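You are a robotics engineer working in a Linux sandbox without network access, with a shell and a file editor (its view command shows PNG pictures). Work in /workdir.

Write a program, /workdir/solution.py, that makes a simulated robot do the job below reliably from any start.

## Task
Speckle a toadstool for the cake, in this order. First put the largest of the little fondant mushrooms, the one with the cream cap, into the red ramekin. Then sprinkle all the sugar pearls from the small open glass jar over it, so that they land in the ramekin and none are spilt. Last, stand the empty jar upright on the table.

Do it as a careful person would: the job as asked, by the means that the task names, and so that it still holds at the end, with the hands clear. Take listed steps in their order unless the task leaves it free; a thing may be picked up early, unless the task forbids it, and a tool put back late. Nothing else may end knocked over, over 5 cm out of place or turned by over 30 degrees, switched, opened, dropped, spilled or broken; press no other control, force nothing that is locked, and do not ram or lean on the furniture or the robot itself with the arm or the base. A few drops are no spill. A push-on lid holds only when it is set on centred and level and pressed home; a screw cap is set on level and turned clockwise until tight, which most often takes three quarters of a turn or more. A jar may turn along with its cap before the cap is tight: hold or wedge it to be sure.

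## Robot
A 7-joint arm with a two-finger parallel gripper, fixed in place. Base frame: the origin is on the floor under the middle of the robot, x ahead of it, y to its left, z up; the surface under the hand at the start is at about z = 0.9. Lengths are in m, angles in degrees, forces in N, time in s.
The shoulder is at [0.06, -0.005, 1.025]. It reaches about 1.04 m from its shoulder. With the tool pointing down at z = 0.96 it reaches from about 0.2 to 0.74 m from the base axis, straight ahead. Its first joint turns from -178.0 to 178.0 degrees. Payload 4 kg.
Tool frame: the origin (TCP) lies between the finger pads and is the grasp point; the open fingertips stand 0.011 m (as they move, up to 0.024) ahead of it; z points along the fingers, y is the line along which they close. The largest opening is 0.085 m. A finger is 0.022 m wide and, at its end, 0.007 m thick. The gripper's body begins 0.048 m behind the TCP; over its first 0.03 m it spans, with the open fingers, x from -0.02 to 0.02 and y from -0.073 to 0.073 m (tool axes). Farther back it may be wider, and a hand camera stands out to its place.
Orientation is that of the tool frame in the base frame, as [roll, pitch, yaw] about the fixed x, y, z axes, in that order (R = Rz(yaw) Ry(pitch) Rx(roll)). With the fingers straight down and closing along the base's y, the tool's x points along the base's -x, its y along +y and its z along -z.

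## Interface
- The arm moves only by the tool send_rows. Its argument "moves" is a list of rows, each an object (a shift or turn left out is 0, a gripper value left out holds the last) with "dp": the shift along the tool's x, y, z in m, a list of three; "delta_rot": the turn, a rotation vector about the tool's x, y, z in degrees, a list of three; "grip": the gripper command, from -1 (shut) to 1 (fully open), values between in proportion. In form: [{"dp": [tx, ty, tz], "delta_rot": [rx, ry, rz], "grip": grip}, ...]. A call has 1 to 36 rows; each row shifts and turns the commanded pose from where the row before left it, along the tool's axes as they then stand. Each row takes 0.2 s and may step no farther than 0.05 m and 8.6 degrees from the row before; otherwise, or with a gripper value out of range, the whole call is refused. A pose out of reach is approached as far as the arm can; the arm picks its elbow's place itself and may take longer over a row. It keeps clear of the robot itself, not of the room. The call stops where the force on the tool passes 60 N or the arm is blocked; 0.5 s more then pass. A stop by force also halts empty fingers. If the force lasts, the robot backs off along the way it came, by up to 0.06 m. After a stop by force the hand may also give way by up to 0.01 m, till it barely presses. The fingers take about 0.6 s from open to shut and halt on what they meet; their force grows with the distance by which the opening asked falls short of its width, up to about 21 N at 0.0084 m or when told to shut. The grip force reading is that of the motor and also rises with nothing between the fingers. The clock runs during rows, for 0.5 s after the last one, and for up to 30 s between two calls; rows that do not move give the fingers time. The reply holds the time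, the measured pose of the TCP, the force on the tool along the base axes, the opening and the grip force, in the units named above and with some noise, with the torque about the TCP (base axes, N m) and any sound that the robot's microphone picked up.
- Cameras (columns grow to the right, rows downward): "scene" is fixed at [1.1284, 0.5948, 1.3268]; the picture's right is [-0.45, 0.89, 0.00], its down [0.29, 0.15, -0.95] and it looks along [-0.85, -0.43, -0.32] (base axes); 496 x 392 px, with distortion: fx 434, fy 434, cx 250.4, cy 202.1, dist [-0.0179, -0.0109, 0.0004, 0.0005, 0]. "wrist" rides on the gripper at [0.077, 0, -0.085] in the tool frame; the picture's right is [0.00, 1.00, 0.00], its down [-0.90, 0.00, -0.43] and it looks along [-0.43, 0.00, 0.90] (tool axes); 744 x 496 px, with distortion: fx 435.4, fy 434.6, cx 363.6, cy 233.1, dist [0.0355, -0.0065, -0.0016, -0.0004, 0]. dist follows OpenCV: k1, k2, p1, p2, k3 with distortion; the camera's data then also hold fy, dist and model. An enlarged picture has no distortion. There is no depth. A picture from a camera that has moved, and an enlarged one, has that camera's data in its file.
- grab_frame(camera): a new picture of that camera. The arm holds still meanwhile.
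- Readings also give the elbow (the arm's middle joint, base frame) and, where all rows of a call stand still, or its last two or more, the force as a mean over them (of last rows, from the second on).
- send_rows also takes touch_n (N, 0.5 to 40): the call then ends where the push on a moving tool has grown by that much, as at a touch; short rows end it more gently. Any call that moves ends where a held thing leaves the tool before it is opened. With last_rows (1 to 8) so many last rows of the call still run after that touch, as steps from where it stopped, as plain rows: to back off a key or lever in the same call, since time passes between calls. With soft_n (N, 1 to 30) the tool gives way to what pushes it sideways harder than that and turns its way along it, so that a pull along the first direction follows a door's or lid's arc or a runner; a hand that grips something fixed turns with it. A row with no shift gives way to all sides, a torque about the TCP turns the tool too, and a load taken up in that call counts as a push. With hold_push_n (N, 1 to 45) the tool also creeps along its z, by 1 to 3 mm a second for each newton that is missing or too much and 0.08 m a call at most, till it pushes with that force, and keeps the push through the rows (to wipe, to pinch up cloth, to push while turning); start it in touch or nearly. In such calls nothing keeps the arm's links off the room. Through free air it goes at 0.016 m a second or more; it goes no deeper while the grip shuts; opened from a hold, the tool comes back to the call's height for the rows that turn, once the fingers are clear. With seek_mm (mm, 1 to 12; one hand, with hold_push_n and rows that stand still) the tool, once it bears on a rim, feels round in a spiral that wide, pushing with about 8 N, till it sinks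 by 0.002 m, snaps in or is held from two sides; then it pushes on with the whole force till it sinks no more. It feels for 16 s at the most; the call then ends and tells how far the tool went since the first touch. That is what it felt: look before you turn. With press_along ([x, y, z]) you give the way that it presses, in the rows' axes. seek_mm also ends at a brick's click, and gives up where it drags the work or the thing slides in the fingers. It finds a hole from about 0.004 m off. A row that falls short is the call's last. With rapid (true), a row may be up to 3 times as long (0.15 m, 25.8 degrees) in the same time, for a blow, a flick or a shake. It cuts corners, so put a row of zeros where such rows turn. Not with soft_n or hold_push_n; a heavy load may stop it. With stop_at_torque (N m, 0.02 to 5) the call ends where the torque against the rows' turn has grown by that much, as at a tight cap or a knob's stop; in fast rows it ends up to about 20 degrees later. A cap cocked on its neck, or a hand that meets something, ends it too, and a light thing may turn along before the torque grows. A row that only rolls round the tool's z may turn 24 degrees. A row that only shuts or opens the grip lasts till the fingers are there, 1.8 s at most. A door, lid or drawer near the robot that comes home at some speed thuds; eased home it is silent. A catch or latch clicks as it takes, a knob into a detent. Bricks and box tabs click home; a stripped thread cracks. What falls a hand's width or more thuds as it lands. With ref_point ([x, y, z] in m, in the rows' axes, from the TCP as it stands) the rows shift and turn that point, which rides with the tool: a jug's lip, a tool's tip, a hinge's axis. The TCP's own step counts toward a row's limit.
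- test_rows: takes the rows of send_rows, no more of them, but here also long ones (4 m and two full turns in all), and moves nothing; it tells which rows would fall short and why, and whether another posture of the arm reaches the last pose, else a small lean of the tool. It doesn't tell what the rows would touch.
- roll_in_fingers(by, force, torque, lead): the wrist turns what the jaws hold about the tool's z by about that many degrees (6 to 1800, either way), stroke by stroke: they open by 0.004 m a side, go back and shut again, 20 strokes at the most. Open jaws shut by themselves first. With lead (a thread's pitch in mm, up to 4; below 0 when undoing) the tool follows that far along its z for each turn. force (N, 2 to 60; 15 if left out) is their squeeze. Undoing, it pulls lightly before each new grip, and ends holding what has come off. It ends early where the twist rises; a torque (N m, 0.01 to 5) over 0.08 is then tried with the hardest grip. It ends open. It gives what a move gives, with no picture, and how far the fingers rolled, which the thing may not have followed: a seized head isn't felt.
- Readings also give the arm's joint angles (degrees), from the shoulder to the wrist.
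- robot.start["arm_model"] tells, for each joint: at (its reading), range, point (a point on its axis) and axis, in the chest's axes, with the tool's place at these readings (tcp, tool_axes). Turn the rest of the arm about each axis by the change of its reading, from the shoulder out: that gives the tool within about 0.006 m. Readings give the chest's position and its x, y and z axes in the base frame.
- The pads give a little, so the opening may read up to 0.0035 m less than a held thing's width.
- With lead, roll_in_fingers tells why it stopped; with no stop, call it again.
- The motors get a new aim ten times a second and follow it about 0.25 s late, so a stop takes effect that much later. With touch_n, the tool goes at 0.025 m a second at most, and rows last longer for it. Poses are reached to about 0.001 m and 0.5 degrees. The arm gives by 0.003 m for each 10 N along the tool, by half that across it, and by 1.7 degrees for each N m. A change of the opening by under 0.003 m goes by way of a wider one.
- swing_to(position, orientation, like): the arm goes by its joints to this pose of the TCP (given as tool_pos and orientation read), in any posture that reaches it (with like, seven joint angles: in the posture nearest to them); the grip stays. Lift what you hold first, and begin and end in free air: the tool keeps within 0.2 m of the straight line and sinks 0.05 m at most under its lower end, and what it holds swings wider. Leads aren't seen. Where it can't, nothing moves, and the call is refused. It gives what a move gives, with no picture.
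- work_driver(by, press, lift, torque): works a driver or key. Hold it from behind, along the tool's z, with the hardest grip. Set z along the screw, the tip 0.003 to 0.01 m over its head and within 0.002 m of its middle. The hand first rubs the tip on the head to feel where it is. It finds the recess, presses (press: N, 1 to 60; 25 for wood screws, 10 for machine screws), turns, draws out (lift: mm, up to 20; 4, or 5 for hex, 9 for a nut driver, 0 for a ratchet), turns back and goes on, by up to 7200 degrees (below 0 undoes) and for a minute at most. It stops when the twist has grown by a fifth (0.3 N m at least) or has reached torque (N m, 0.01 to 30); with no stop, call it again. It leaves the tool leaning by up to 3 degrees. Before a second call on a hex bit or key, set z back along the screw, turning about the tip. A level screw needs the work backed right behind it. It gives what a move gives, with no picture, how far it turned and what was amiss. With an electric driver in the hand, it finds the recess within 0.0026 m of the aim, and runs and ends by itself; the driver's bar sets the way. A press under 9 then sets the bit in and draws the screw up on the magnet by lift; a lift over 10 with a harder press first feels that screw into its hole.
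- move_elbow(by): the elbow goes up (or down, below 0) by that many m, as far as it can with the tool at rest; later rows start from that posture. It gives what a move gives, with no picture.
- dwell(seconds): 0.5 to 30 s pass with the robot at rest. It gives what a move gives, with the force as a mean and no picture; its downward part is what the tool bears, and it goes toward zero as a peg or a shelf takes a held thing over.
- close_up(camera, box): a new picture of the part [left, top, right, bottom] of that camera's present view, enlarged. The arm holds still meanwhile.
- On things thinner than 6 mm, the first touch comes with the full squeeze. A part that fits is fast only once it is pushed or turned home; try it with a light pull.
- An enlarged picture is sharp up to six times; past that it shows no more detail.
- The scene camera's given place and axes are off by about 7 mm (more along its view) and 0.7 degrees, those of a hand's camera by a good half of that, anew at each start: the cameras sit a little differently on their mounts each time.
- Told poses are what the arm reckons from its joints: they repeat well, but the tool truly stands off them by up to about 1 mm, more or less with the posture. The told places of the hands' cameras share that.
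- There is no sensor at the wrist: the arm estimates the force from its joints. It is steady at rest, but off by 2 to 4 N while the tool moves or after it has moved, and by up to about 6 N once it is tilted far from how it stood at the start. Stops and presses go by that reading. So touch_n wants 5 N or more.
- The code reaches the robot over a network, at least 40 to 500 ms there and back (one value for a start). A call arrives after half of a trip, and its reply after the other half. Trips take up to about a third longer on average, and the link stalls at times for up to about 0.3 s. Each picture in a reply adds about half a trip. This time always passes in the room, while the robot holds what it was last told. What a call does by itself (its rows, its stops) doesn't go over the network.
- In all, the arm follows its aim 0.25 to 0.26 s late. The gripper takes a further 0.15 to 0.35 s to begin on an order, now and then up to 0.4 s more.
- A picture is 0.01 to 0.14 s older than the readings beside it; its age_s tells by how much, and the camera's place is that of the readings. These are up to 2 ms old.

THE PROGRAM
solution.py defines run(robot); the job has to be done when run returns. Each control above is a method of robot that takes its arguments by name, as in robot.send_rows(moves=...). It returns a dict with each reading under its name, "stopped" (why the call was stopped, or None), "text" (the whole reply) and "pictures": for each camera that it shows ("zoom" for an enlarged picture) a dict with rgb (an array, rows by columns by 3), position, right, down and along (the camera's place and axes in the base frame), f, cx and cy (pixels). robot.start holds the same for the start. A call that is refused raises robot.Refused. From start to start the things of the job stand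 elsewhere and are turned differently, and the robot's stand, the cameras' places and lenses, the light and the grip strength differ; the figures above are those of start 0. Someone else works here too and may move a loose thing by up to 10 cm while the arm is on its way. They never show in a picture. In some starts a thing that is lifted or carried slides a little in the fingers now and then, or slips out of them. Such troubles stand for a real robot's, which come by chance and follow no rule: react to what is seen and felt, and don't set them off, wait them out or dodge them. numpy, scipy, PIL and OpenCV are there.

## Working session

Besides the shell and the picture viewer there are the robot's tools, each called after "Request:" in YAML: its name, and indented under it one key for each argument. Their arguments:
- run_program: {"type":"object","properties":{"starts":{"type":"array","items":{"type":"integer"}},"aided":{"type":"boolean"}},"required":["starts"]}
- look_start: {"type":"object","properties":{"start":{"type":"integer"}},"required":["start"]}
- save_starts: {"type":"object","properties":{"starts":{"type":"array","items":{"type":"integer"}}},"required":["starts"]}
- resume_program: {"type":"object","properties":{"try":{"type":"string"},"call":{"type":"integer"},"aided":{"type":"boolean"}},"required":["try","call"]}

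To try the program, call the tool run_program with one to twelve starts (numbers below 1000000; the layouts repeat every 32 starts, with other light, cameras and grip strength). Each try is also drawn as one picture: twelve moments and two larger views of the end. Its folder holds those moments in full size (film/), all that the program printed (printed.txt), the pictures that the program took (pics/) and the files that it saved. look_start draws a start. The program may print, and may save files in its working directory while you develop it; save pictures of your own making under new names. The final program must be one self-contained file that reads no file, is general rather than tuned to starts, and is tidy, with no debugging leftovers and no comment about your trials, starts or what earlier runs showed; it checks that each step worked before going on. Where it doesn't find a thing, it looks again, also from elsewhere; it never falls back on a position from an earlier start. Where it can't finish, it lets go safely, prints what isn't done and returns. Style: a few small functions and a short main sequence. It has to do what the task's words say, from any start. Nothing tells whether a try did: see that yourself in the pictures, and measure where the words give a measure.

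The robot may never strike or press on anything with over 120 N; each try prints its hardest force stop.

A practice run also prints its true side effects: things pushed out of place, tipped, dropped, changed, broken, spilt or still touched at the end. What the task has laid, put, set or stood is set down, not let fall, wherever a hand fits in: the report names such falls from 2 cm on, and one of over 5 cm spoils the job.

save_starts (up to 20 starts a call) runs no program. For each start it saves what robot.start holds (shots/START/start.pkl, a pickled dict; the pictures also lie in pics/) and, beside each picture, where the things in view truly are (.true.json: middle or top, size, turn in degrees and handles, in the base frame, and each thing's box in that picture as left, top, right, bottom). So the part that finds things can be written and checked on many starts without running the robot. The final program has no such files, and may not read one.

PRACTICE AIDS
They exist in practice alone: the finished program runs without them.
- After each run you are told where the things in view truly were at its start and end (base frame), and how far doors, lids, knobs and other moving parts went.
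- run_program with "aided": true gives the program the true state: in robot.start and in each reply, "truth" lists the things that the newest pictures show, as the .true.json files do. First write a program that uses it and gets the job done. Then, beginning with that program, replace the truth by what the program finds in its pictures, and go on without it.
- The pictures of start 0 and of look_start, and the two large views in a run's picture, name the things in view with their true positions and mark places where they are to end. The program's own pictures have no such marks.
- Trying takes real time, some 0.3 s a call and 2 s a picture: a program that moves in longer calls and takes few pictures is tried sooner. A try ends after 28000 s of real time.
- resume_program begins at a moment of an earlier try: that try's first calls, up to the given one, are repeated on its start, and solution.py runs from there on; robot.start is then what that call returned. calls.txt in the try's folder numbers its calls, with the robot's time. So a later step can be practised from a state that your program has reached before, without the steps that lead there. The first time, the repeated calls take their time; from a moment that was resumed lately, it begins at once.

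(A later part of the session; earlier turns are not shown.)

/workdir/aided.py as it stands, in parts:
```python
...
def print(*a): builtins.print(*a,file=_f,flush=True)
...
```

Request:
run_program:
  starts: [1024,1025,1026,1028,1029,1030,1031,1033,1035,1036]

```text
start 1024: the program ran to its end; ended at 252 s after 149 calls; force stops 0; side effects: none; picture: runs/028_start1024/film.png
truly, at the start (base frame, m): fondant mushroom middle [0.506, 0.098, 0.913], turned -150.0 degrees; ramekin middle [0.572, 0.466, 0.923], turned 166.0 degrees; open jar of sugar pearls middle [0.298, 0.066, 0.942], turned 45.0 degrees; work table top [0.509, 0.467, 0.9], turned 135.0 degrees; pink painted meringue drop middle [0.146, 0.375, 0.912], turned 131.0 degrees; meringue stem middle [0.138, 0.346, 0.909], turned 141.0 degrees; yellow painted meringue drop middle [0.1, 0.376, 0.915], turned 138.0 degrees; unpainted meringue drop middle [0.19, 0.374, 0.912], turned 143.0 degrees; unpainted meringue drop middle [0.153, 0.404, 0.91], turned 137.0 degrees; wide paintbrush middle [0.214, 0.353, 0.909], turned 63.0 degrees; meringue stem middle [0.09, 0.415, 0.909], turned 129.0 degrees; unpainted meringue drop middle [0.224, 0.334, 0.91], turned 131.0 degrees; unpainted meringue drop middle [0.149, 0.434, 0.908], turned 130.0 degrees; unpainted meringue drop middle [0.124, 0.451, 0.912], turned 128.0 degrees; unpainted meringue drop middle [0.241, 0.375, 0.909], turned 146.0 degrees; meringue stem middle [0.206, 0.427, 0.906], turned 139.0 degrees
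truly, at the end (base frame, m): fondant mushroom middle [0.572, 0.462, 0.921], turned -135.0 degrees; ramekin middle [0.572, 0.466, 0.923], turned 166.0 degrees; open jar of sugar pearls middle [0.68, 0.406, 0.942], turned 12.0 degrees; work table top [0.509, 0.467, 0.9], turned 135.0 degrees; unpainted meringue drop middle [0.383, 0.504, 0.909], turned 144.0 degrees; unpainted meringue drop middle [0.344, 0.469, 0.909], turned 144.0 degrees; unpainted meringue mushroom cap middle [0.38, 0.544, 0.91], turned 133.0 degrees; unpainted meringue mushroom cap middle [0.338, 0.52, 0.911], turned 139.0 degrees; paint plate middle [0.341, 0.265, 0.91], turned 135.0 degrees; unpainted meringue mushroom cap middle [0.297, 0.44, 0.91], turned 137.0 degrees; meringue stem middle [0.312, 0.487, 0.908], turned 137.0 degrees; chocolatey teaspoon middle [0.395, 0.185, 0.924], turned 119.0 degrees; unpainted meringue drop middle [0.331, 0.564, 0.91], turned 145.0 degrees; ganache lump middle [0.347, 0.196, 0.921], turned -173.0 degrees; cling film scrap middle [0.638, 0.202, 0.903], its own corners [[0.68, 0.218, 0.906], [0.603, 0.232, 0.901], [0.598, 0.185, 0.907], [0.671, 0.172, 0.907]], 92% lying open; white chocolate button middle [0.581, 0.167, 0.904], turned 135.0 degrees
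truly, parts that move: blue plunger slides from 0 (shut) to 5 (open) mm: -0 at the start, -0 to -0 on the way, -0 at the end; phone side button slides from 0 (shut) to 1 (open) mm: -0 at the start, -0 to -0 on the way, -0 at the end

start 1025: the program ran to its end; ended at 265 s after 198 calls; force stops 0; side effects: none; picture: runs/028_start1025/film.png
truly, at the start (base frame, m): fondant mushroom middle [0.577, 0.027, 0.913], turned -150.0 degrees; ramekin middle [0.681, 0.269, 0.923], turned -39.0 degrees; open jar of sugar pearls middle [0.361, -0.003, 0.942], turned 23.0 degrees; work table top [0.58, 0.396, 0.9], turned 135.0 degrees; unpainted meringue drop middle [0.261, 0.304, 0.912], turned 143.0 degrees; wide paintbrush middle [0.284, 0.283, 0.909], turned 63.0 degrees; pink painted meringue drop middle [0.217, 0.304, 0.912], turned 131.0 degrees; unpainted meringue drop middle [0.295, 0.263, 0.91], turned 131.0 degrees; meringue stem middle [0.209, 0.276, 0.909], turned 141.0 degrees; unpainted meringue drop middle [0.224, 0.333, 0.91], turned 137.0 degrees; unpainted meringue drop middle [0.311, 0.305, 0.909], turned 146.0 degrees; yellow painted meringue drop middle [0.171, 0.305, 0.915], turned 138.0 degrees; unpainted meringue drop middle [0.293, 0.348, 0.909], turned 147.0 degrees; meringue stem middle [0.277, 0.356, 0.906], turned 139.0 degrees; unpainted meringue drop middle [0.22, 0.363, 0.908], turned 130.0 degrees; meringue stem middle [0.16, 0.344, 0.909], turned 129.0 degrees
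truly, at the end (base frame, m): fondant mushroom middle [0.682, 0.271, 0.924], turned 66.0 degrees; ramekin middle [0.681, 0.269, 0.923], turned -39.0 degrees; open jar of sugar pearls middle [0.612, 0.168, 0.942], turned 11.0 degrees; work table top [0.58, 0.396, 0.9], turned 135.0 degrees; chocolatey teaspoon middle [0.466, 0.115, 0.924], turned 119.0 degrees; white chocolate button middle [0.652, 0.096, 0.904], turned 135.0 degrees; cling film scrap middle [0.709, 0.132, 0.903], its own corners [[0.751, 0.147, 0.905], [0.674, 0.161, 0.901], [0.669, 0.114, 0.907], [0.742, 0.101, 0.907]], 92% lying open; white chocolate button middle [0.627, 0.071, 0.904], turned 135.0 degrees; paint plate middle [0.412, 0.194, 0.91], turned 135.0 degrees; white chocolate button middle [0.642, 0.068, 0.904], turned 135.0 degrees; ganache lump middle [0.418, 0.125, 0.921], turned -173.0 degrees; fondant mushroom middle [0.631, 0.047, 0.908], turned -38.0 degrees; white chocolate button middle [0.659, 0.066, 0.904], turned 135.0 degrees; white chocolate button middle [0.673, 0.055, 0.904], turned 135.0 degrees; white chocolate button middle [0.67, 0.034, 0.904], turned 135.0 degrees; fondant mushroom middle [0.615, 0.014, 0.907], turned 155.0 degrees
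truly, parts that move: phone side button slides from 0 (shut) to 1 (open) mm: -0 at the start, -0 to -0 on the way, -0 at the end; blue plunger slides from 0 (shut) to 5 (open) mm: -0 at the start, -0 to -0 on the way, -0 at the end
Attempt 1: the mushroom has slipped

start 1026: the program ran to its end; ended at 211 s after 145 calls; force stops 0; side effects: none; picture: runs/028_start1026/film.png
truly, at the start (base frame, m): fondant mushroom middle [0.506, 0.027, 0.913], turned -150.0 degrees; ramekin middle [0.628, 0.313, 0.923], turned 17.0 degrees; open jar of sugar pearls middle [0.315, -0.007, 0.942], turned 150.0 degrees; work table top [0.509, 0.396, 0.9], turned 135.0 degrees; chocolatey teaspoon middle [0.395, 0.115, 0.924], turned 119.0 degrees; ganache lump middle [0.347, 0.125, 0.921], turned -173.0 degrees; paint plate middle [0.341, 0.194, 0.91], turned 135.0 degrees; white chocolate button middle [0.556, 0.071, 0.904], turned 135.0 degrees; fondant mushroom middle [0.56, 0.047, 0.908], turned -39.0 degrees; white chocolate button middle [0.581, 0.096, 0.904], turned 135.0 degrees; white chocolate button middle [0.571, 0.068, 0.904], turned 135.0 degrees; white chocolate button middle [0.588, 0.066, 0.904], turned 135.0 degrees; fondant mushroom middle [0.545, 0.014, 0.907], turned 155.0 degrees; fine paintbrush middle [0.49, -0.022, 0.904], turned -170.0 degrees; unpainted meringue drop middle [0.241, 0.305, 0.909], turned 146.0 degrees; white chocolate button middle [0.602, 0.055, 0.904], turned 135.0 degrees
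truly, at the end (base frame, m): fondant mushroom middle [0.632, 0.308, 0.921], turned -147.0 degrees; ramekin middle [0.628, 0.313, 0.923], turned 17.0 degrees; open jar of sugar pearls middle [0.761, 0.309, 0.942], turned 125.0 degrees; work table top [0.509, 0.396, 0.9], turned 135.0 degrees; cling film scrap middle [0.638, 0.132, 0.903], its own corners [[0.68, 0.147, 0.906], [0.603, 0.161, 0.901], [0.598, 0.114, 0.907], [0.671, 0.101, 0.907]], 92% lying open; white chocolate button middle [0.581, 0.096, 0.904], turned 135.0 degrees; chocolatey teaspoon middle [0.395, 0.115, 0.924], turned 119.0 degrees; white chocolate button middle [0.556, 0.071, 0.904], turned 135.0 degrees; paint plate middle [0.341, 0.194, 0.91], turned 135.0 degrees; white chocolate button middle [0.571, 0.068, 0.904], turned 135.0 degrees; white chocolate button middle [0.588, 0.066, 0.904], turned 135.0 degrees; fondant mushroom middle [0.56, 0.047, 0.908], turned -39.0 degrees; ganache lump middle [0.347, 0.125, 0.921], turned -173.0 degrees; white chocolate button middle [0.602, 0.055, 0.904], turned 135.0 degrees; unpainted meringue drop middle [0.383, 0.433, 0.909], turned 144.0 degrees; white chocolate button middle [0.599, 0.034, 0.904], turned 135.0 degrees
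truly, parts that move: phone side button slides from 0 (shut) to 1 (open) mm: -0 at the start, -0 to -0 on the way, -0 at the end; blue plunger slides from 0 (shut) to 5 (open) mm: -0 at the start, -0 to -0 on the way, -0 at the end

start 1028: the program ran to its end; ended at 206 s after 143 calls; force stops 0; side effects: none; picture: runs/028_start1028/film.png
truly, at the start (base frame, m): fondant mushroom middle [0.542, 0.062, 0.913], turned -150.0 degrees; ramekin middle [0.6, 0.369, 0.923], turned 98.0 degrees; open jar of sugar pearls middle [0.276, 0.073, 0.942], turned -54.0 degrees; work table top [0.544, 0.431, 0.9], turned 135.0 degrees; unpainted meringue drop middle [0.26, 0.298, 0.91], turned 131.0 degrees; wide paintbrush middle [0.249, 0.318, 0.909], turned 63.0 degrees; paint plate middle [0.376, 0.23, 0.91], turned 135.0 degrees; unpainted meringue drop middle [0.276, 0.34, 0.909], turned 146.0 degrees; ganache lump middle [0.382, 0.16, 0.921], turned -173.0 degrees; unpainted meringue drop middle [0.225, 0.339, 0.912], turned 143.0 degrees; meringue stem middle [0.173, 0.311, 0.909], turned 141.0 degrees; white chocolate chunk middle [0.216, 0.144, 0.906], turned 147.0 degrees; chocolatey teaspoon middle [0.431, 0.15, 0.924], turned 119.0 degrees; pink painted meringue drop middle [0.182, 0.339, 0.912], turned 131.0 degrees; unpainted meringue drop middle [0.257, 0.384, 0.909], turned 147.0 degrees; unpainted meringue drop middle [0.189, 0.368, 0.91], turned 137.0 degrees
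truly, at the end (base frame, m): fondant mushroom middle [0.603, 0.366, 0.921], turned -142.0 degrees; ramekin middle [0.6, 0.369, 0.923], turned 98.0 degrees; open jar of sugar pearls middle [0.722, 0.348, 0.942], turned -96.0 degrees; work table top [0.544, 0.431, 0.9], turned 135.0 degrees; chocolatey teaspoon middle [0.431, 0.15, 0.924], turned 119.0 degrees; paint plate middle [0.376, 0.23, 0.91], turned 135.0 degrees; ganache lump middle [0.382, 0.16, 0.921], turned -173.0 degrees; unpainted meringue drop middle [0.38, 0.434, 0.909], turned 144.0 degrees; unpainted meringue drop middle [0.418, 0.468, 0.909], turned 144.0 degrees; unpainted meringue mushroom cap middle [0.333, 0.405, 0.91], turned 137.0 degrees; white chocolate button middle [0.617, 0.132, 0.904], turned 135.0 degrees; meringue stem middle [0.347, 0.452, 0.908], turned 137.0 degrees; cling film scrap middle [0.673, 0.167, 0.903], its own corners [[0.716, 0.183, 0.906], [0.639, 0.197, 0.901], [0.634, 0.149, 0.907], [0.707, 0.136, 0.907]], 92% lying open; white chocolate button middle [0.591, 0.106, 0.904], turned 135.0 degrees; unpainted meringue mushroom cap middle [0.374, 0.485, 0.911], turned 139.0 degrees; unpainted meringue mushroom cap middle [0.415, 0.509, 0.91], turned 133.0 degrees
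truly, parts that move: phone side button slides from 0 (shut) to 1 (open) mm: -0 at the start, -0 to -0 on the way, -0 at the end; blue plunger slides from 0 (shut) to 5 (open) mm: -0 at the start, -0 to -0 on the way, -0 at the end

start 1029: the program ran to its end; ended at 260 s after 155 calls; force stops 0; side effects: fondant mushroom broken; picture: runs/028_start1029/film.png
truly, at the start (base frame, m): fondant mushroom middle [0.506, -0.044, 0.913], turned -150.0 degrees; ramekin middle [0.605, 0.324, 0.923], turned -135.0 degrees; open jar of sugar pearls middle [0.32, -0.069, 0.942], turned 93.0 degrees; work table top [0.509, 0.325, 0.9], turned 135.0 degrees; ganache lump middle [0.347, 0.054, 0.921], turned -173.0 degrees; chocolatey teaspoon middle [0.395, 0.044, 0.924], turned 119.0 degrees; fine paintbrush middle [0.49, -0.092, 0.904], turned -170.0 degrees; paint plate middle [0.341, 0.124, 0.91], turned 135.0 degrees; fondant mushroom middle [0.545, -0.057, 0.907], turned 155.0 degrees; fondant mushroom middle [0.56, -0.024, 0.908], turned -39.0 degrees; white chocolate button middle [0.556, 0.0, 0.904], turned 135.0 degrees; phone side button middle [0.466, -0.209, 0.905], slid to -0.0 (shut 0.0, open 0.001); blue plunger middle [0.607, -0.064, 0.931], slid to -0.0 (shut 0.0, open 0.005); white chocolate button middle [0.571, -0.003, 0.904], turned 135.0 degrees; white chocolate chunk middle [0.181, 0.038, 0.906], turned 147.0 degrees; white chocolate button middle [0.581, 0.026, 0.904], turned 135.0 degrees
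truly, at the end (base frame, m): fondant mushroom middle [0.61, 0.319, 0.921], turned -141.0 degrees; ramekin middle [0.605, 0.324, 0.923], turned -135.0 degrees; open jar of sugar pearls middle [0.71, 0.261, 0.942], turned 87.0 degrees; work table top [0.509, 0.325, 0.9], turned 135.0 degrees; unpainted meringue drop middle [0.383, 0.362, 0.909], turned 144.0 degrees; unpainted meringue drop middle [0.344, 0.328, 0.909], turned 144.0 degrees; unpainted meringue mushroom cap middle [0.38, 0.403, 0.91], turned 133.0 degrees; unpainted meringue mushroom cap middle [0.338, 0.379, 0.911], turned 139.0 degrees; meringue stem middle [0.312, 0.346, 0.908], turned 137.0 degrees; unpainted meringue mushroom cap middle [0.297, 0.299, 0.91], turned 137.0 degrees; paint plate middle [0.341, 0.124, 0.91], turned 135.0 degrees; chocolatey teaspoon middle [0.395, 0.044, 0.924], turned 119.0 degrees; unpainted meringue drop middle [0.331, 0.423, 0.91], turned 145.0 degrees; cling film scrap middle [0.638, 0.061, 0.903], its own corners [[0.68, 0.077, 0.906], [0.603, 0.09, 0.901], [0.598, 0.043, 0.907], [0.671, 0.03, 0.907]], 92% lying open; unpainted meringue drop middle [0.308, 0.417, 0.91], turned 143.0 degrees; unpainted meringue mushroom cap middle [0.273, 0.372, 0.91], turned 125.0 degrees
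truly, parts that move: phone side button slides from 0 (shut) to 1 (open) mm: -0 at the start, -0 to -0 on the way, -0 at the end; blue plunger slides from 0 (shut) to 5 (open) mm: -0 at the start, -0 to -0 on the way, -0 at the end

start 1030: the program ran to its end; ended at 206 s after 145 calls; force stops 0; side effects: none; picture: runs/028_start1030/film.png
truly, at the start (base frame, m): fondant mushroom middle [0.542, -0.009, 0.913], turned -150.0 degrees; ramekin middle [0.515, 0.292, 0.923], turned -116.0 degrees; open jar of sugar pearls middle [0.366, -0.04, 0.942], turned 40.0 degrees; work table top [0.544, 0.361, 0.9], turned 135.0 degrees; ganache lump middle [0.382, 0.089, 0.921], turned -173.0 degrees; chocolatey teaspoon middle [0.431, 0.079, 0.924], turned 119.0 degrees; paint plate middle [0.376, 0.159, 0.91], turned 135.0 degrees; white chocolate chunk middle [0.216, 0.073, 0.906], turned 147.0 degrees; fine paintbrush middle [0.526, -0.057, 0.904], turned -170.0 degrees; unpainted meringue drop middle [0.26, 0.228, 0.91], turned 131.0 degrees; fondant mushroom middle [0.595, 0.012, 0.908], turned -39.0 degrees; wide paintbrush middle [0.249, 0.247, 0.909], turned 63.0 degrees; white chocolate button middle [0.591, 0.035, 0.904], turned 135.0 degrees; unpainted meringue drop middle [0.276, 0.269, 0.909], turned 146.0 degrees; fondant mushroom middle [0.58, -0.021, 0.907], turned 155.0 degrees; white chocolate button middle [0.606, 0.032, 0.904], turned 135.0 degrees
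truly, at the end (base frame, m): fondant mushroom middle [0.518, 0.288, 0.921], turned -142.0 degrees; ramekin middle [0.515, 0.292, 0.923], turned -116.0 degrees; open jar of sugar pearls middle [0.612, 0.222, 0.942], turned 40.0 degrees; work table top [0.544, 0.361, 0.9], turned 135.0 degrees; paint plate middle [0.376, 0.159, 0.91], turned 135.0 degrees; chocolatey teaspoon middle [0.431, 0.079, 0.924], turned 119.0 degrees; unpainted meringue mushroom cap middle [0.333, 0.334, 0.91], turned 137.0 degrees; ganache lump middle [0.382, 0.089, 0.921], turned -173.0 degrees; unpainted meringue drop middle [0.38, 0.363, 0.909], turned 144.0 degrees; unpainted meringue drop middle [0.276, 0.269, 0.909], turned 146.0 degrees; unpainted meringue drop middle [0.26, 0.228, 0.91], turned 131.0 degrees; unpainted meringue drop middle [0.418, 0.397, 0.909], turned 144.0 degrees; meringue stem middle [0.347, 0.381, 0.908], turned 137.0 degrees; wide paintbrush middle [0.249, 0.247, 0.909], turned 63.0 degrees; unpainted meringue mushroom cap middle [0.374, 0.414, 0.911], turned 139.0 degrees; unpainted meringue drop middle [0.225, 0.268, 0.912], turned 143.0 degrees
truly, parts that move: phone side button slides from 0 (shut) to 1 (open) mm: -0 at the start, -0 to -0 on the way, -0 at the end; blue plunger slides from 0 (shut) to 5 (open) mm: -0 at the start, -0 to -0 on the way, -0 at the end

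start 1031: the program ran to its end; ended at 243 s after 155 calls; force stops 0; side effects: none; picture: runs/028_start1031/film.png
truly, at the start (base frame, m): fondant mushroom middle [0.506, 0.027, 0.913], turned -150.0 degrees; ramekin middle [0.52, 0.341, 0.923], turned -108.0 degrees; open jar of sugar pearls middle [0.288, 0.038, 0.942], turned 129.0 degrees; work table top [0.509, 0.396, 0.9], turned 135.0 degrees; unpainted meringue drop middle [0.224, 0.263, 0.91], turned 131.0 degrees; unpainted meringue drop middle [0.241, 0.305, 0.909], turned 146.0 degrees; wide paintbrush middle [0.214, 0.283, 0.909], turned 63.0 degrees; paint plate middle [0.341, 0.194, 0.91], turned 135.0 degrees; unpainted meringue drop middle [0.19, 0.304, 0.912], turned 143.0 degrees; unpainted meringue drop middle [0.222, 0.348, 0.909], turned 147.0 degrees; unpainted meringue mushroom cap middle [0.297, 0.37, 0.91], turned 137.0 degrees; ganache lump middle [0.347, 0.125, 0.921], turned -173.0 degrees; meringue stem middle [0.206, 0.356, 0.906], turned 139.0 degrees; pink painted meringue drop middle [0.146, 0.304, 0.912], turned 131.0 degrees; unpainted meringue drop middle [0.153, 0.333, 0.91], turned 137.0 degrees; unpainted meringue drop middle [0.243, 0.394, 0.908], turned 129.0 degrees
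truly, at the end (base frame, m): fondant mushroom middle [0.523, 0.337, 0.921], turned -140.0 degrees; ramekin middle [0.52, 0.341, 0.923], turned -108.0 degrees; open jar of sugar pearls middle [0.624, 0.272, 0.942], turned 117.0 degrees; work table top [0.509, 0.396, 0.9], turned 135.0 degrees; paint plate middle [0.341, 0.194, 0.91], turned 135.0 degrees; chocolatey teaspoon middle [0.395, 0.115, 0.924], turned 119.0 degrees; unpainted meringue drop middle [0.344, 0.399, 0.909], turned 144.0 degrees; ganache lump middle [0.347, 0.125, 0.921], turned -173.0 degrees; unpainted meringue mushroom cap middle [0.297, 0.37, 0.91], turned 137.0 degrees; unpainted meringue drop middle [0.383, 0.433, 0.909], turned 144.0 degrees; meringue stem middle [0.312, 0.417, 0.908], turned 137.0 degrees; unpainted meringue mushroom cap middle [0.338, 0.449, 0.911], turned 139.0 degrees; unpainted meringue mushroom cap middle [0.38, 0.473, 0.91], turned 133.0 degrees; wide paintbrush middle [0.214, 0.283, 0.909], turned 63.0 degrees; unpainted meringue mushroom cap middle [0.273, 0.442, 0.91], turned 125.0 degrees; white chocolate button middle [0.581, 0.096, 0.904], turned 135.0 degrees
truly, parts that move: phone side button slides from 0 (shut) to 1 (open) mm: -0 at the start, -0 to -0 on the way, -0 at the end; blue plunger slides from 0 (shut) to 5 (open) mm: -0 at the start, -0 to -0 on the way, -0 at the end

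start 1033: the program ran to its end; ended at 228 s after 145 calls; force stops 0; side effects: none; picture: runs/028_start1033/film.png
truly, at the start (base frame, m): fondant mushroom middle [0.542, 0.062, 0.913], turned -150.0 degrees; ramekin middle [0.544, 0.371, 0.923], turned 86.0 degrees; open jar of sugar pearls middle [0.322, 0.043, 0.942], turned 63.0 degrees; work table top [0.544, 0.431, 0.9], turned 135.0 degrees; ganache lump middle [0.382, 0.16, 0.921], turned -173.0 degrees; paint plate middle [0.376, 0.23, 0.91], turned 135.0 degrees; chocolatey teaspoon middle [0.431, 0.15, 0.924], turned 119.0 degrees; unpainted meringue drop middle [0.26, 0.298, 0.91], turned 131.0 degrees; unpainted meringue drop middle [0.276, 0.34, 0.909], turned 146.0 degrees; wide paintbrush middle [0.249, 0.318, 0.909], turned 63.0 degrees; unpainted meringue drop middle [0.225, 0.339, 0.912], turned 143.0 degrees; white chocolate chunk middle [0.216, 0.144, 0.906], turned 147.0 degrees; unpainted meringue mushroom cap middle [0.333, 0.405, 0.91], turned 137.0 degrees; unpainted meringue drop middle [0.257, 0.384, 0.909], turned 147.0 degrees; unpainted meringue drop middle [0.38, 0.434, 0.909], turned 144.0 degrees; meringue stem middle [0.173, 0.311, 0.909], turned 141.0 degrees
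truly, at the end (base frame, m): fondant mushroom middle [0.547, 0.365, 0.921], turned -137.0 degrees; ramekin middle [0.544, 0.371, 0.923], turned 86.0 degrees; open jar of sugar pearls middle [0.647, 0.309, 0.942], turned 37.0 degrees; work table top [0.544, 0.431, 0.9], turned 135.0 degrees; paint plate middle [0.376, 0.23, 0.91], turned 135.0 degrees; chocolatey teaspoon middle [0.431, 0.15, 0.924], turned 119.0 degrees; ganache lump middle [0.382, 0.16, 0.921], turned -173.0 degrees; unpainted meringue drop middle [0.38, 0.434, 0.909], turned 144.0 degrees; unpainted meringue mushroom cap middle [0.333, 0.405, 0.91], turned 137.0 degrees; unpainted meringue drop middle [0.418, 0.468, 0.909], turned 144.0 degrees; meringue stem middle [0.347, 0.452, 0.908], turned 137.0 degrees; unpainted meringue drop middle [0.276, 0.34, 0.909], turned 146.0 degrees; unpainted meringue mushroom cap middle [0.374, 0.485, 0.911], turned 139.0 degrees; unpainted meringue drop middle [0.26, 0.298, 0.91], turned 131.0 degrees; wide paintbrush middle [0.249, 0.318, 0.909], turned 63.0 degrees; unpainted meringue mushroom cap middle [0.415, 0.509, 0.91], turned 133.0 degrees
truly, parts that move: phone side button slides from 0 (shut) to 1 (open) mm: -0 at the start, -0 to -0 on the way, -0 at the end; blue plunger slides from 0 (shut) to 5 (open) mm: -0 at the start, -0 to -0 on the way, -0 at the end

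start 1035: the program ran to its end; ended at 222 s after 149 calls; force stops 0; side effects: none; picture: runs/028_start1035/film.png
truly, at the start (base frame, m): fondant mushroom middle [0.506, -0.044, 0.913], turned -150.0 degrees; ramekin middle [0.543, 0.264, 0.923], turned 145.0 degrees; open jar of sugar pearls middle [0.246, -0.031, 0.942], turned 9.0 degrees; work table top [0.509, 0.325, 0.9], turned 135.0 degrees; paint plate middle [0.341, 0.124, 0.91], turned 135.0 degrees; chocolatey teaspoon middle [0.395, 0.044, 0.924], turned 119.0 degrees; ganache lump middle [0.347, 0.054, 0.921], turned -173.0 degrees; unpainted meringue drop middle [0.344, 0.328, 0.909], turned 144.0 degrees; unpainted meringue mushroom cap middle [0.297, 0.299, 0.91], turned 137.0 degrees; unpainted meringue drop middle [0.383, 0.362, 0.909], turned 144.0 degrees; unpainted meringue drop middle [0.241, 0.234, 0.909], turned 146.0 degrees; meringue stem middle [0.312, 0.346, 0.908], turned 137.0 degrees; unpainted meringue drop middle [0.224, 0.192, 0.91], turned 131.0 degrees; wide paintbrush middle [0.214, 0.212, 0.909], turned 63.0 degrees; unpainted meringue mushroom cap middle [0.338, 0.379, 0.911], turned 139.0 degrees; unpainted meringue mushroom cap middle [0.38, 0.403, 0.91], turned 133.0 degrees
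truly, at the end (base frame, m): fondant mushroom middle [0.545, 0.258, 0.921], turned -145.0 degrees; ramekin middle [0.543, 0.264, 0.923], turned 145.0 degrees; open jar of sugar pearls middle [0.653, 0.206, 0.942], turned -3.0 degrees; work table top [0.509, 0.325, 0.9], turned 135.0 degrees; paint plate middle [0.341, 0.124, 0.91], turned 135.0 degrees; chocolatey teaspoon middle [0.395, 0.044, 0.924], turned 119.0 degrees; unpainted meringue drop middle [0.344, 0.328, 0.909], turned 144.0 degrees; unpainted meringue drop middle [0.383, 0.362, 0.909], turned 144.0 degrees; unpainted meringue mushroom cap middle [0.297, 0.299, 0.91], turned 137.0 degrees; ganache lump middle [0.347, 0.054, 0.921], turned -173.0 degrees; unpainted meringue mushroom cap middle [0.338, 0.379, 0.911], turned 139.0 degrees; unpainted meringue mushroom cap middle [0.38, 0.403, 0.91], turned 133.0 degrees; unpainted meringue drop middle [0.241, 0.234, 0.909], turned 146.0 degrees; unpainted meringue drop middle [0.224, 0.192, 0.91], turned 131.0 degrees; wide paintbrush middle [0.214, 0.212, 0.909], turned 63.0 degrees; white chocolate button middle [0.581, 0.026, 0.904], turned 135.0 degrees
truly, parts that move: phone side button slides from 0 (shut) to 1 (open) mm: -0 at the start, -0 to -0 on the way, -0 at the end; blue plunger slides from 0 (shut) to 5 (open) mm: -0 at the start, -0 to -0 on the way, -0 at the end

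start 1036: the program ran to its end; ended at 205 s after 143 calls; force stops 0; side effects: none; picture: runs/028_start1036/film.png
truly, at the start (base frame, m): fondant mushroom middle [0.471, -0.009, 0.913], turned -150.0 degrees; ramekin middle [0.52, 0.187, 0.923], turned 148.0 degrees; open jar of sugar pearls middle [0.296, -0.093, 0.942], turned -56.0 degrees; work table top [0.474, 0.361, 0.9], turned 135.0 degrees; phone side button middle [0.431, -0.173, 0.905], slid to -0.0 (shut 0.0, open 0.001); fine paintbrush middle [0.455, -0.057, 0.904], turned -170.0 degrees; phone middle [0.475, -0.189, 0.905], turned 128.0 degrees; fondant mushroom middle [0.509, -0.021, 0.907], turned 155.0 degrees; ganache lump middle [0.312, 0.089, 0.921], turned -173.0 degrees; chocolatey teaspoon middle [0.36, 0.079, 0.924], turned 119.0 degrees; fondant mushroom middle [0.557, -0.081, 0.91], turned -21.0 degrees; blue plunger middle [0.571, -0.028, 0.931], slid to -0.0 (shut 0.0, open 0.005); fondant mushroom middle [0.525, 0.012, 0.908], turned -39.0 degrees; white chocolate button middle [0.521, 0.035, 0.904], turned 135.0 degrees; icing lump middle [0.553, -0.205, 0.906], turned 74.0 degrees; flower plunger mould middle [0.571, -0.028, 0.913], turned 135.0 degrees
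truly, at the end (base frame, m): fondant mushroom middle [0.522, 0.183, 0.921], turned -153.0 degrees; ramekin middle [0.52, 0.187, 0.923], turned 148.0 degrees; open jar of sugar pearls middle [0.627, 0.253, 0.942], turned -46.0 degrees; work table top [0.474, 0.361, 0.9], turned 135.0 degrees; chocolatey teaspoon middle [0.36, 0.079, 0.924], turned 119.0 degrees; ganache lump middle [0.312, 0.089, 0.921], turned -173.0 degrees; paint plate middle [0.306, 0.159, 0.91], turned 135.0 degrees; white chocolate button middle [0.521, 0.035, 0.904], turned 135.0 degrees; white chocolate button middle [0.546, 0.061, 0.904], turned 135.0 degrees; fondant mushroom middle [0.525, 0.012, 0.908], turned -39.0 degrees; white chocolate button middle [0.536, 0.032, 0.904], turned 135.0 degrees; white chocolate button middle [0.553, 0.03, 0.904], turned 135.0 degrees; cling film scrap middle [0.603, 0.096, 0.903], its own corners [[0.645, 0.112, 0.906], [0.568, 0.126, 0.901], [0.563, 0.078, 0.907], [0.636, 0.066, 0.907]], 92% lying open; fondant mushroom middle [0.509, -0.021, 0.907], turned 155.0 degrees; white chocolate button middle [0.567, 0.02, 0.904], turned 135.0 degrees; fine paintbrush middle [0.455, -0.057, 0.904], turned -170.0 degrees
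truly, parts that move: phone side button slides from 0 (shut) to 1 (open) mm: -0 at the start, -0 to -0 on the way, -0 at the end; blue plunger slides from 0 (shut) to 5 (open) mm: -0 at the start, -0 to -0 on the way, -0 at the end
```

```bash
cd /workdir; sed -n 24,44p runs/028_start1029/calls.txt | cut -c1-220; ls runs/028_start1029; for r in runs/028_*; do echo $r $(cat $r/printed.txt); done
```

```text
24 38.3 s grab_frame
25 46.9 s send_rows
26 47.2 s grab_frame
27 50.1 s send_rows
28 51.8 s send_rows
29 53.6 s send_rows
30 55.0 s send_rows
31 56.2 s send_rows
32 57.4 s send_rows
33 59.1 s send_rows
34 60.6 s send_rows
35 62.7 s send_rows
36 64.4 s send_rows
37 68.0 s send_rows
38 68.3 s grab_frame
39 70.3 s send_rows
40 71.9 s send_rows
41 74.5 s send_rows
42 76.3 s send_rows
43 76.7 s grab_frame
44 78.0 s send_rows
calls.txt
film
film.png
pics
printed.txt
solution.py
runs/028_start1024
runs/028_start1025 Attempt 1: the mushroom has slipped
runs/028_start1026
runs/028_start1028
runs/028_start1029
runs/028_start1030
runs/028_start1031
runs/028_start1033
runs/028_start1035
runs/028_start1036
```

```bash
cd /workdir && cat > x_head.py <<'P'
import numpy as np
from scipy.spatial.transform import Rotation
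exec(open('/workdir/main.py').read()) if False else None
P
(sed '/^def run(robot)/,$d' main.py; cat <<'P'
def run(robot):
    print(robot.start['opening'],robot.start['grip_force'])
P
) > solution.py; rm x_head.py
```

```text
(no output)
```

Request:
resume_program:
  try: "028_start1029"
  call: 31

```text
start 1029: the program ran to its end; ended at 56 s after 0 calls; force stops 0; side effects: fondant mushroom broken; fondant mushroom is still touched; picture: runs/029_start1029/film.png
truly, at the start (base frame, m): fondant mushroom middle [0.506, -0.044, 0.913], turned -150.0 degrees; ramekin middle [0.605, 0.324, 0.923], turned -135.0 degrees; open jar of sugar pearls middle [0.32, -0.069, 0.942], turned 93.0 degrees; work table top [0.509, 0.325, 0.9], turned 135.0 degrees; ganache lump middle [0.347, 0.054, 0.921], turned -173.0 degrees; chocolatey teaspoon middle [0.395, 0.044, 0.924], turned 119.0 degrees; fine paintbrush middle [0.49, -0.092, 0.904], turned -170.0 degrees; paint plate middle [0.341, 0.124, 0.91], turned 135.0 degrees; fondant mushroom middle [0.545, -0.057, 0.907], turned 155.0 degrees; fondant mushroom middle [0.56, -0.024, 0.908], turned -39.0 degrees; white chocolate button middle [0.556, 0.0, 0.904], turned 135.0 degrees; phone side button middle [0.466, -0.209, 0.905], slid to -0.0 (shut 0.0, open 0.001); blue plunger middle [0.607, -0.064, 0.931], slid to -0.0 (shut 0.0, open 0.005); white chocolate button middle [0.571, -0.003, 0.904], turned 135.0 degrees; white chocolate chunk middle [0.181, 0.038, 0.906], turned 147.0 degrees; white chocolate button middle [0.581, 0.026, 0.904], turned 135.0 degrees
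truly, at the end (base frame, m): fondant mushroom middle [0.506, -0.043, 0.913], turned -150.0 degrees; ramekin middle [0.605, 0.324, 0.923], turned -135.0 degrees; open jar of sugar pearls middle [0.32, -0.069, 0.942], turned 93.0 degrees; work table top [0.509, 0.325, 0.9], turned 135.0 degrees; fine paintbrush middle [0.49, -0.092, 0.904], turned -170.0 degrees; fondant mushroom middle [0.545, -0.057, 0.907], turned 155.0 degrees; fondant mushroom middle [0.56, -0.024, 0.908], turned -39.0 degrees; white chocolate button middle [0.556, 0.0, 0.904], turned 135.0 degrees; white chocolate button middle [0.571, -0.003, 0.904], turned 135.0 degrees; white chocolate button middle [0.588, -0.005, 0.904], turned 135.0 degrees; blue plunger middle [0.607, -0.064, 0.931], slid to -0.0 (shut 0.0, open 0.005); fondant mushroom middle [0.592, -0.116, 0.91], turned -21.0 degrees; flower plunger mould middle [0.607, -0.064, 0.913], turned 135.0 degrees; white chocolate button middle [0.602, -0.015, 0.904], turned 135.0 degrees; white chocolate button middle [0.581, 0.026, 0.904], turned 135.0 degrees; chocolatey teaspoon middle [0.395, 0.044, 0.924], turned 119.0 degrees
truly, parts that move: phone side button slides from 0 (shut) to 1 (open) mm: -0 at the start, -0 to -0 on the way, -0 at the end; blue plunger slides from 0 (shut) to 5 (open) mm: -0 at the start, -0 to -0 on the way, -0 at the end
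0.0079 20.9
```

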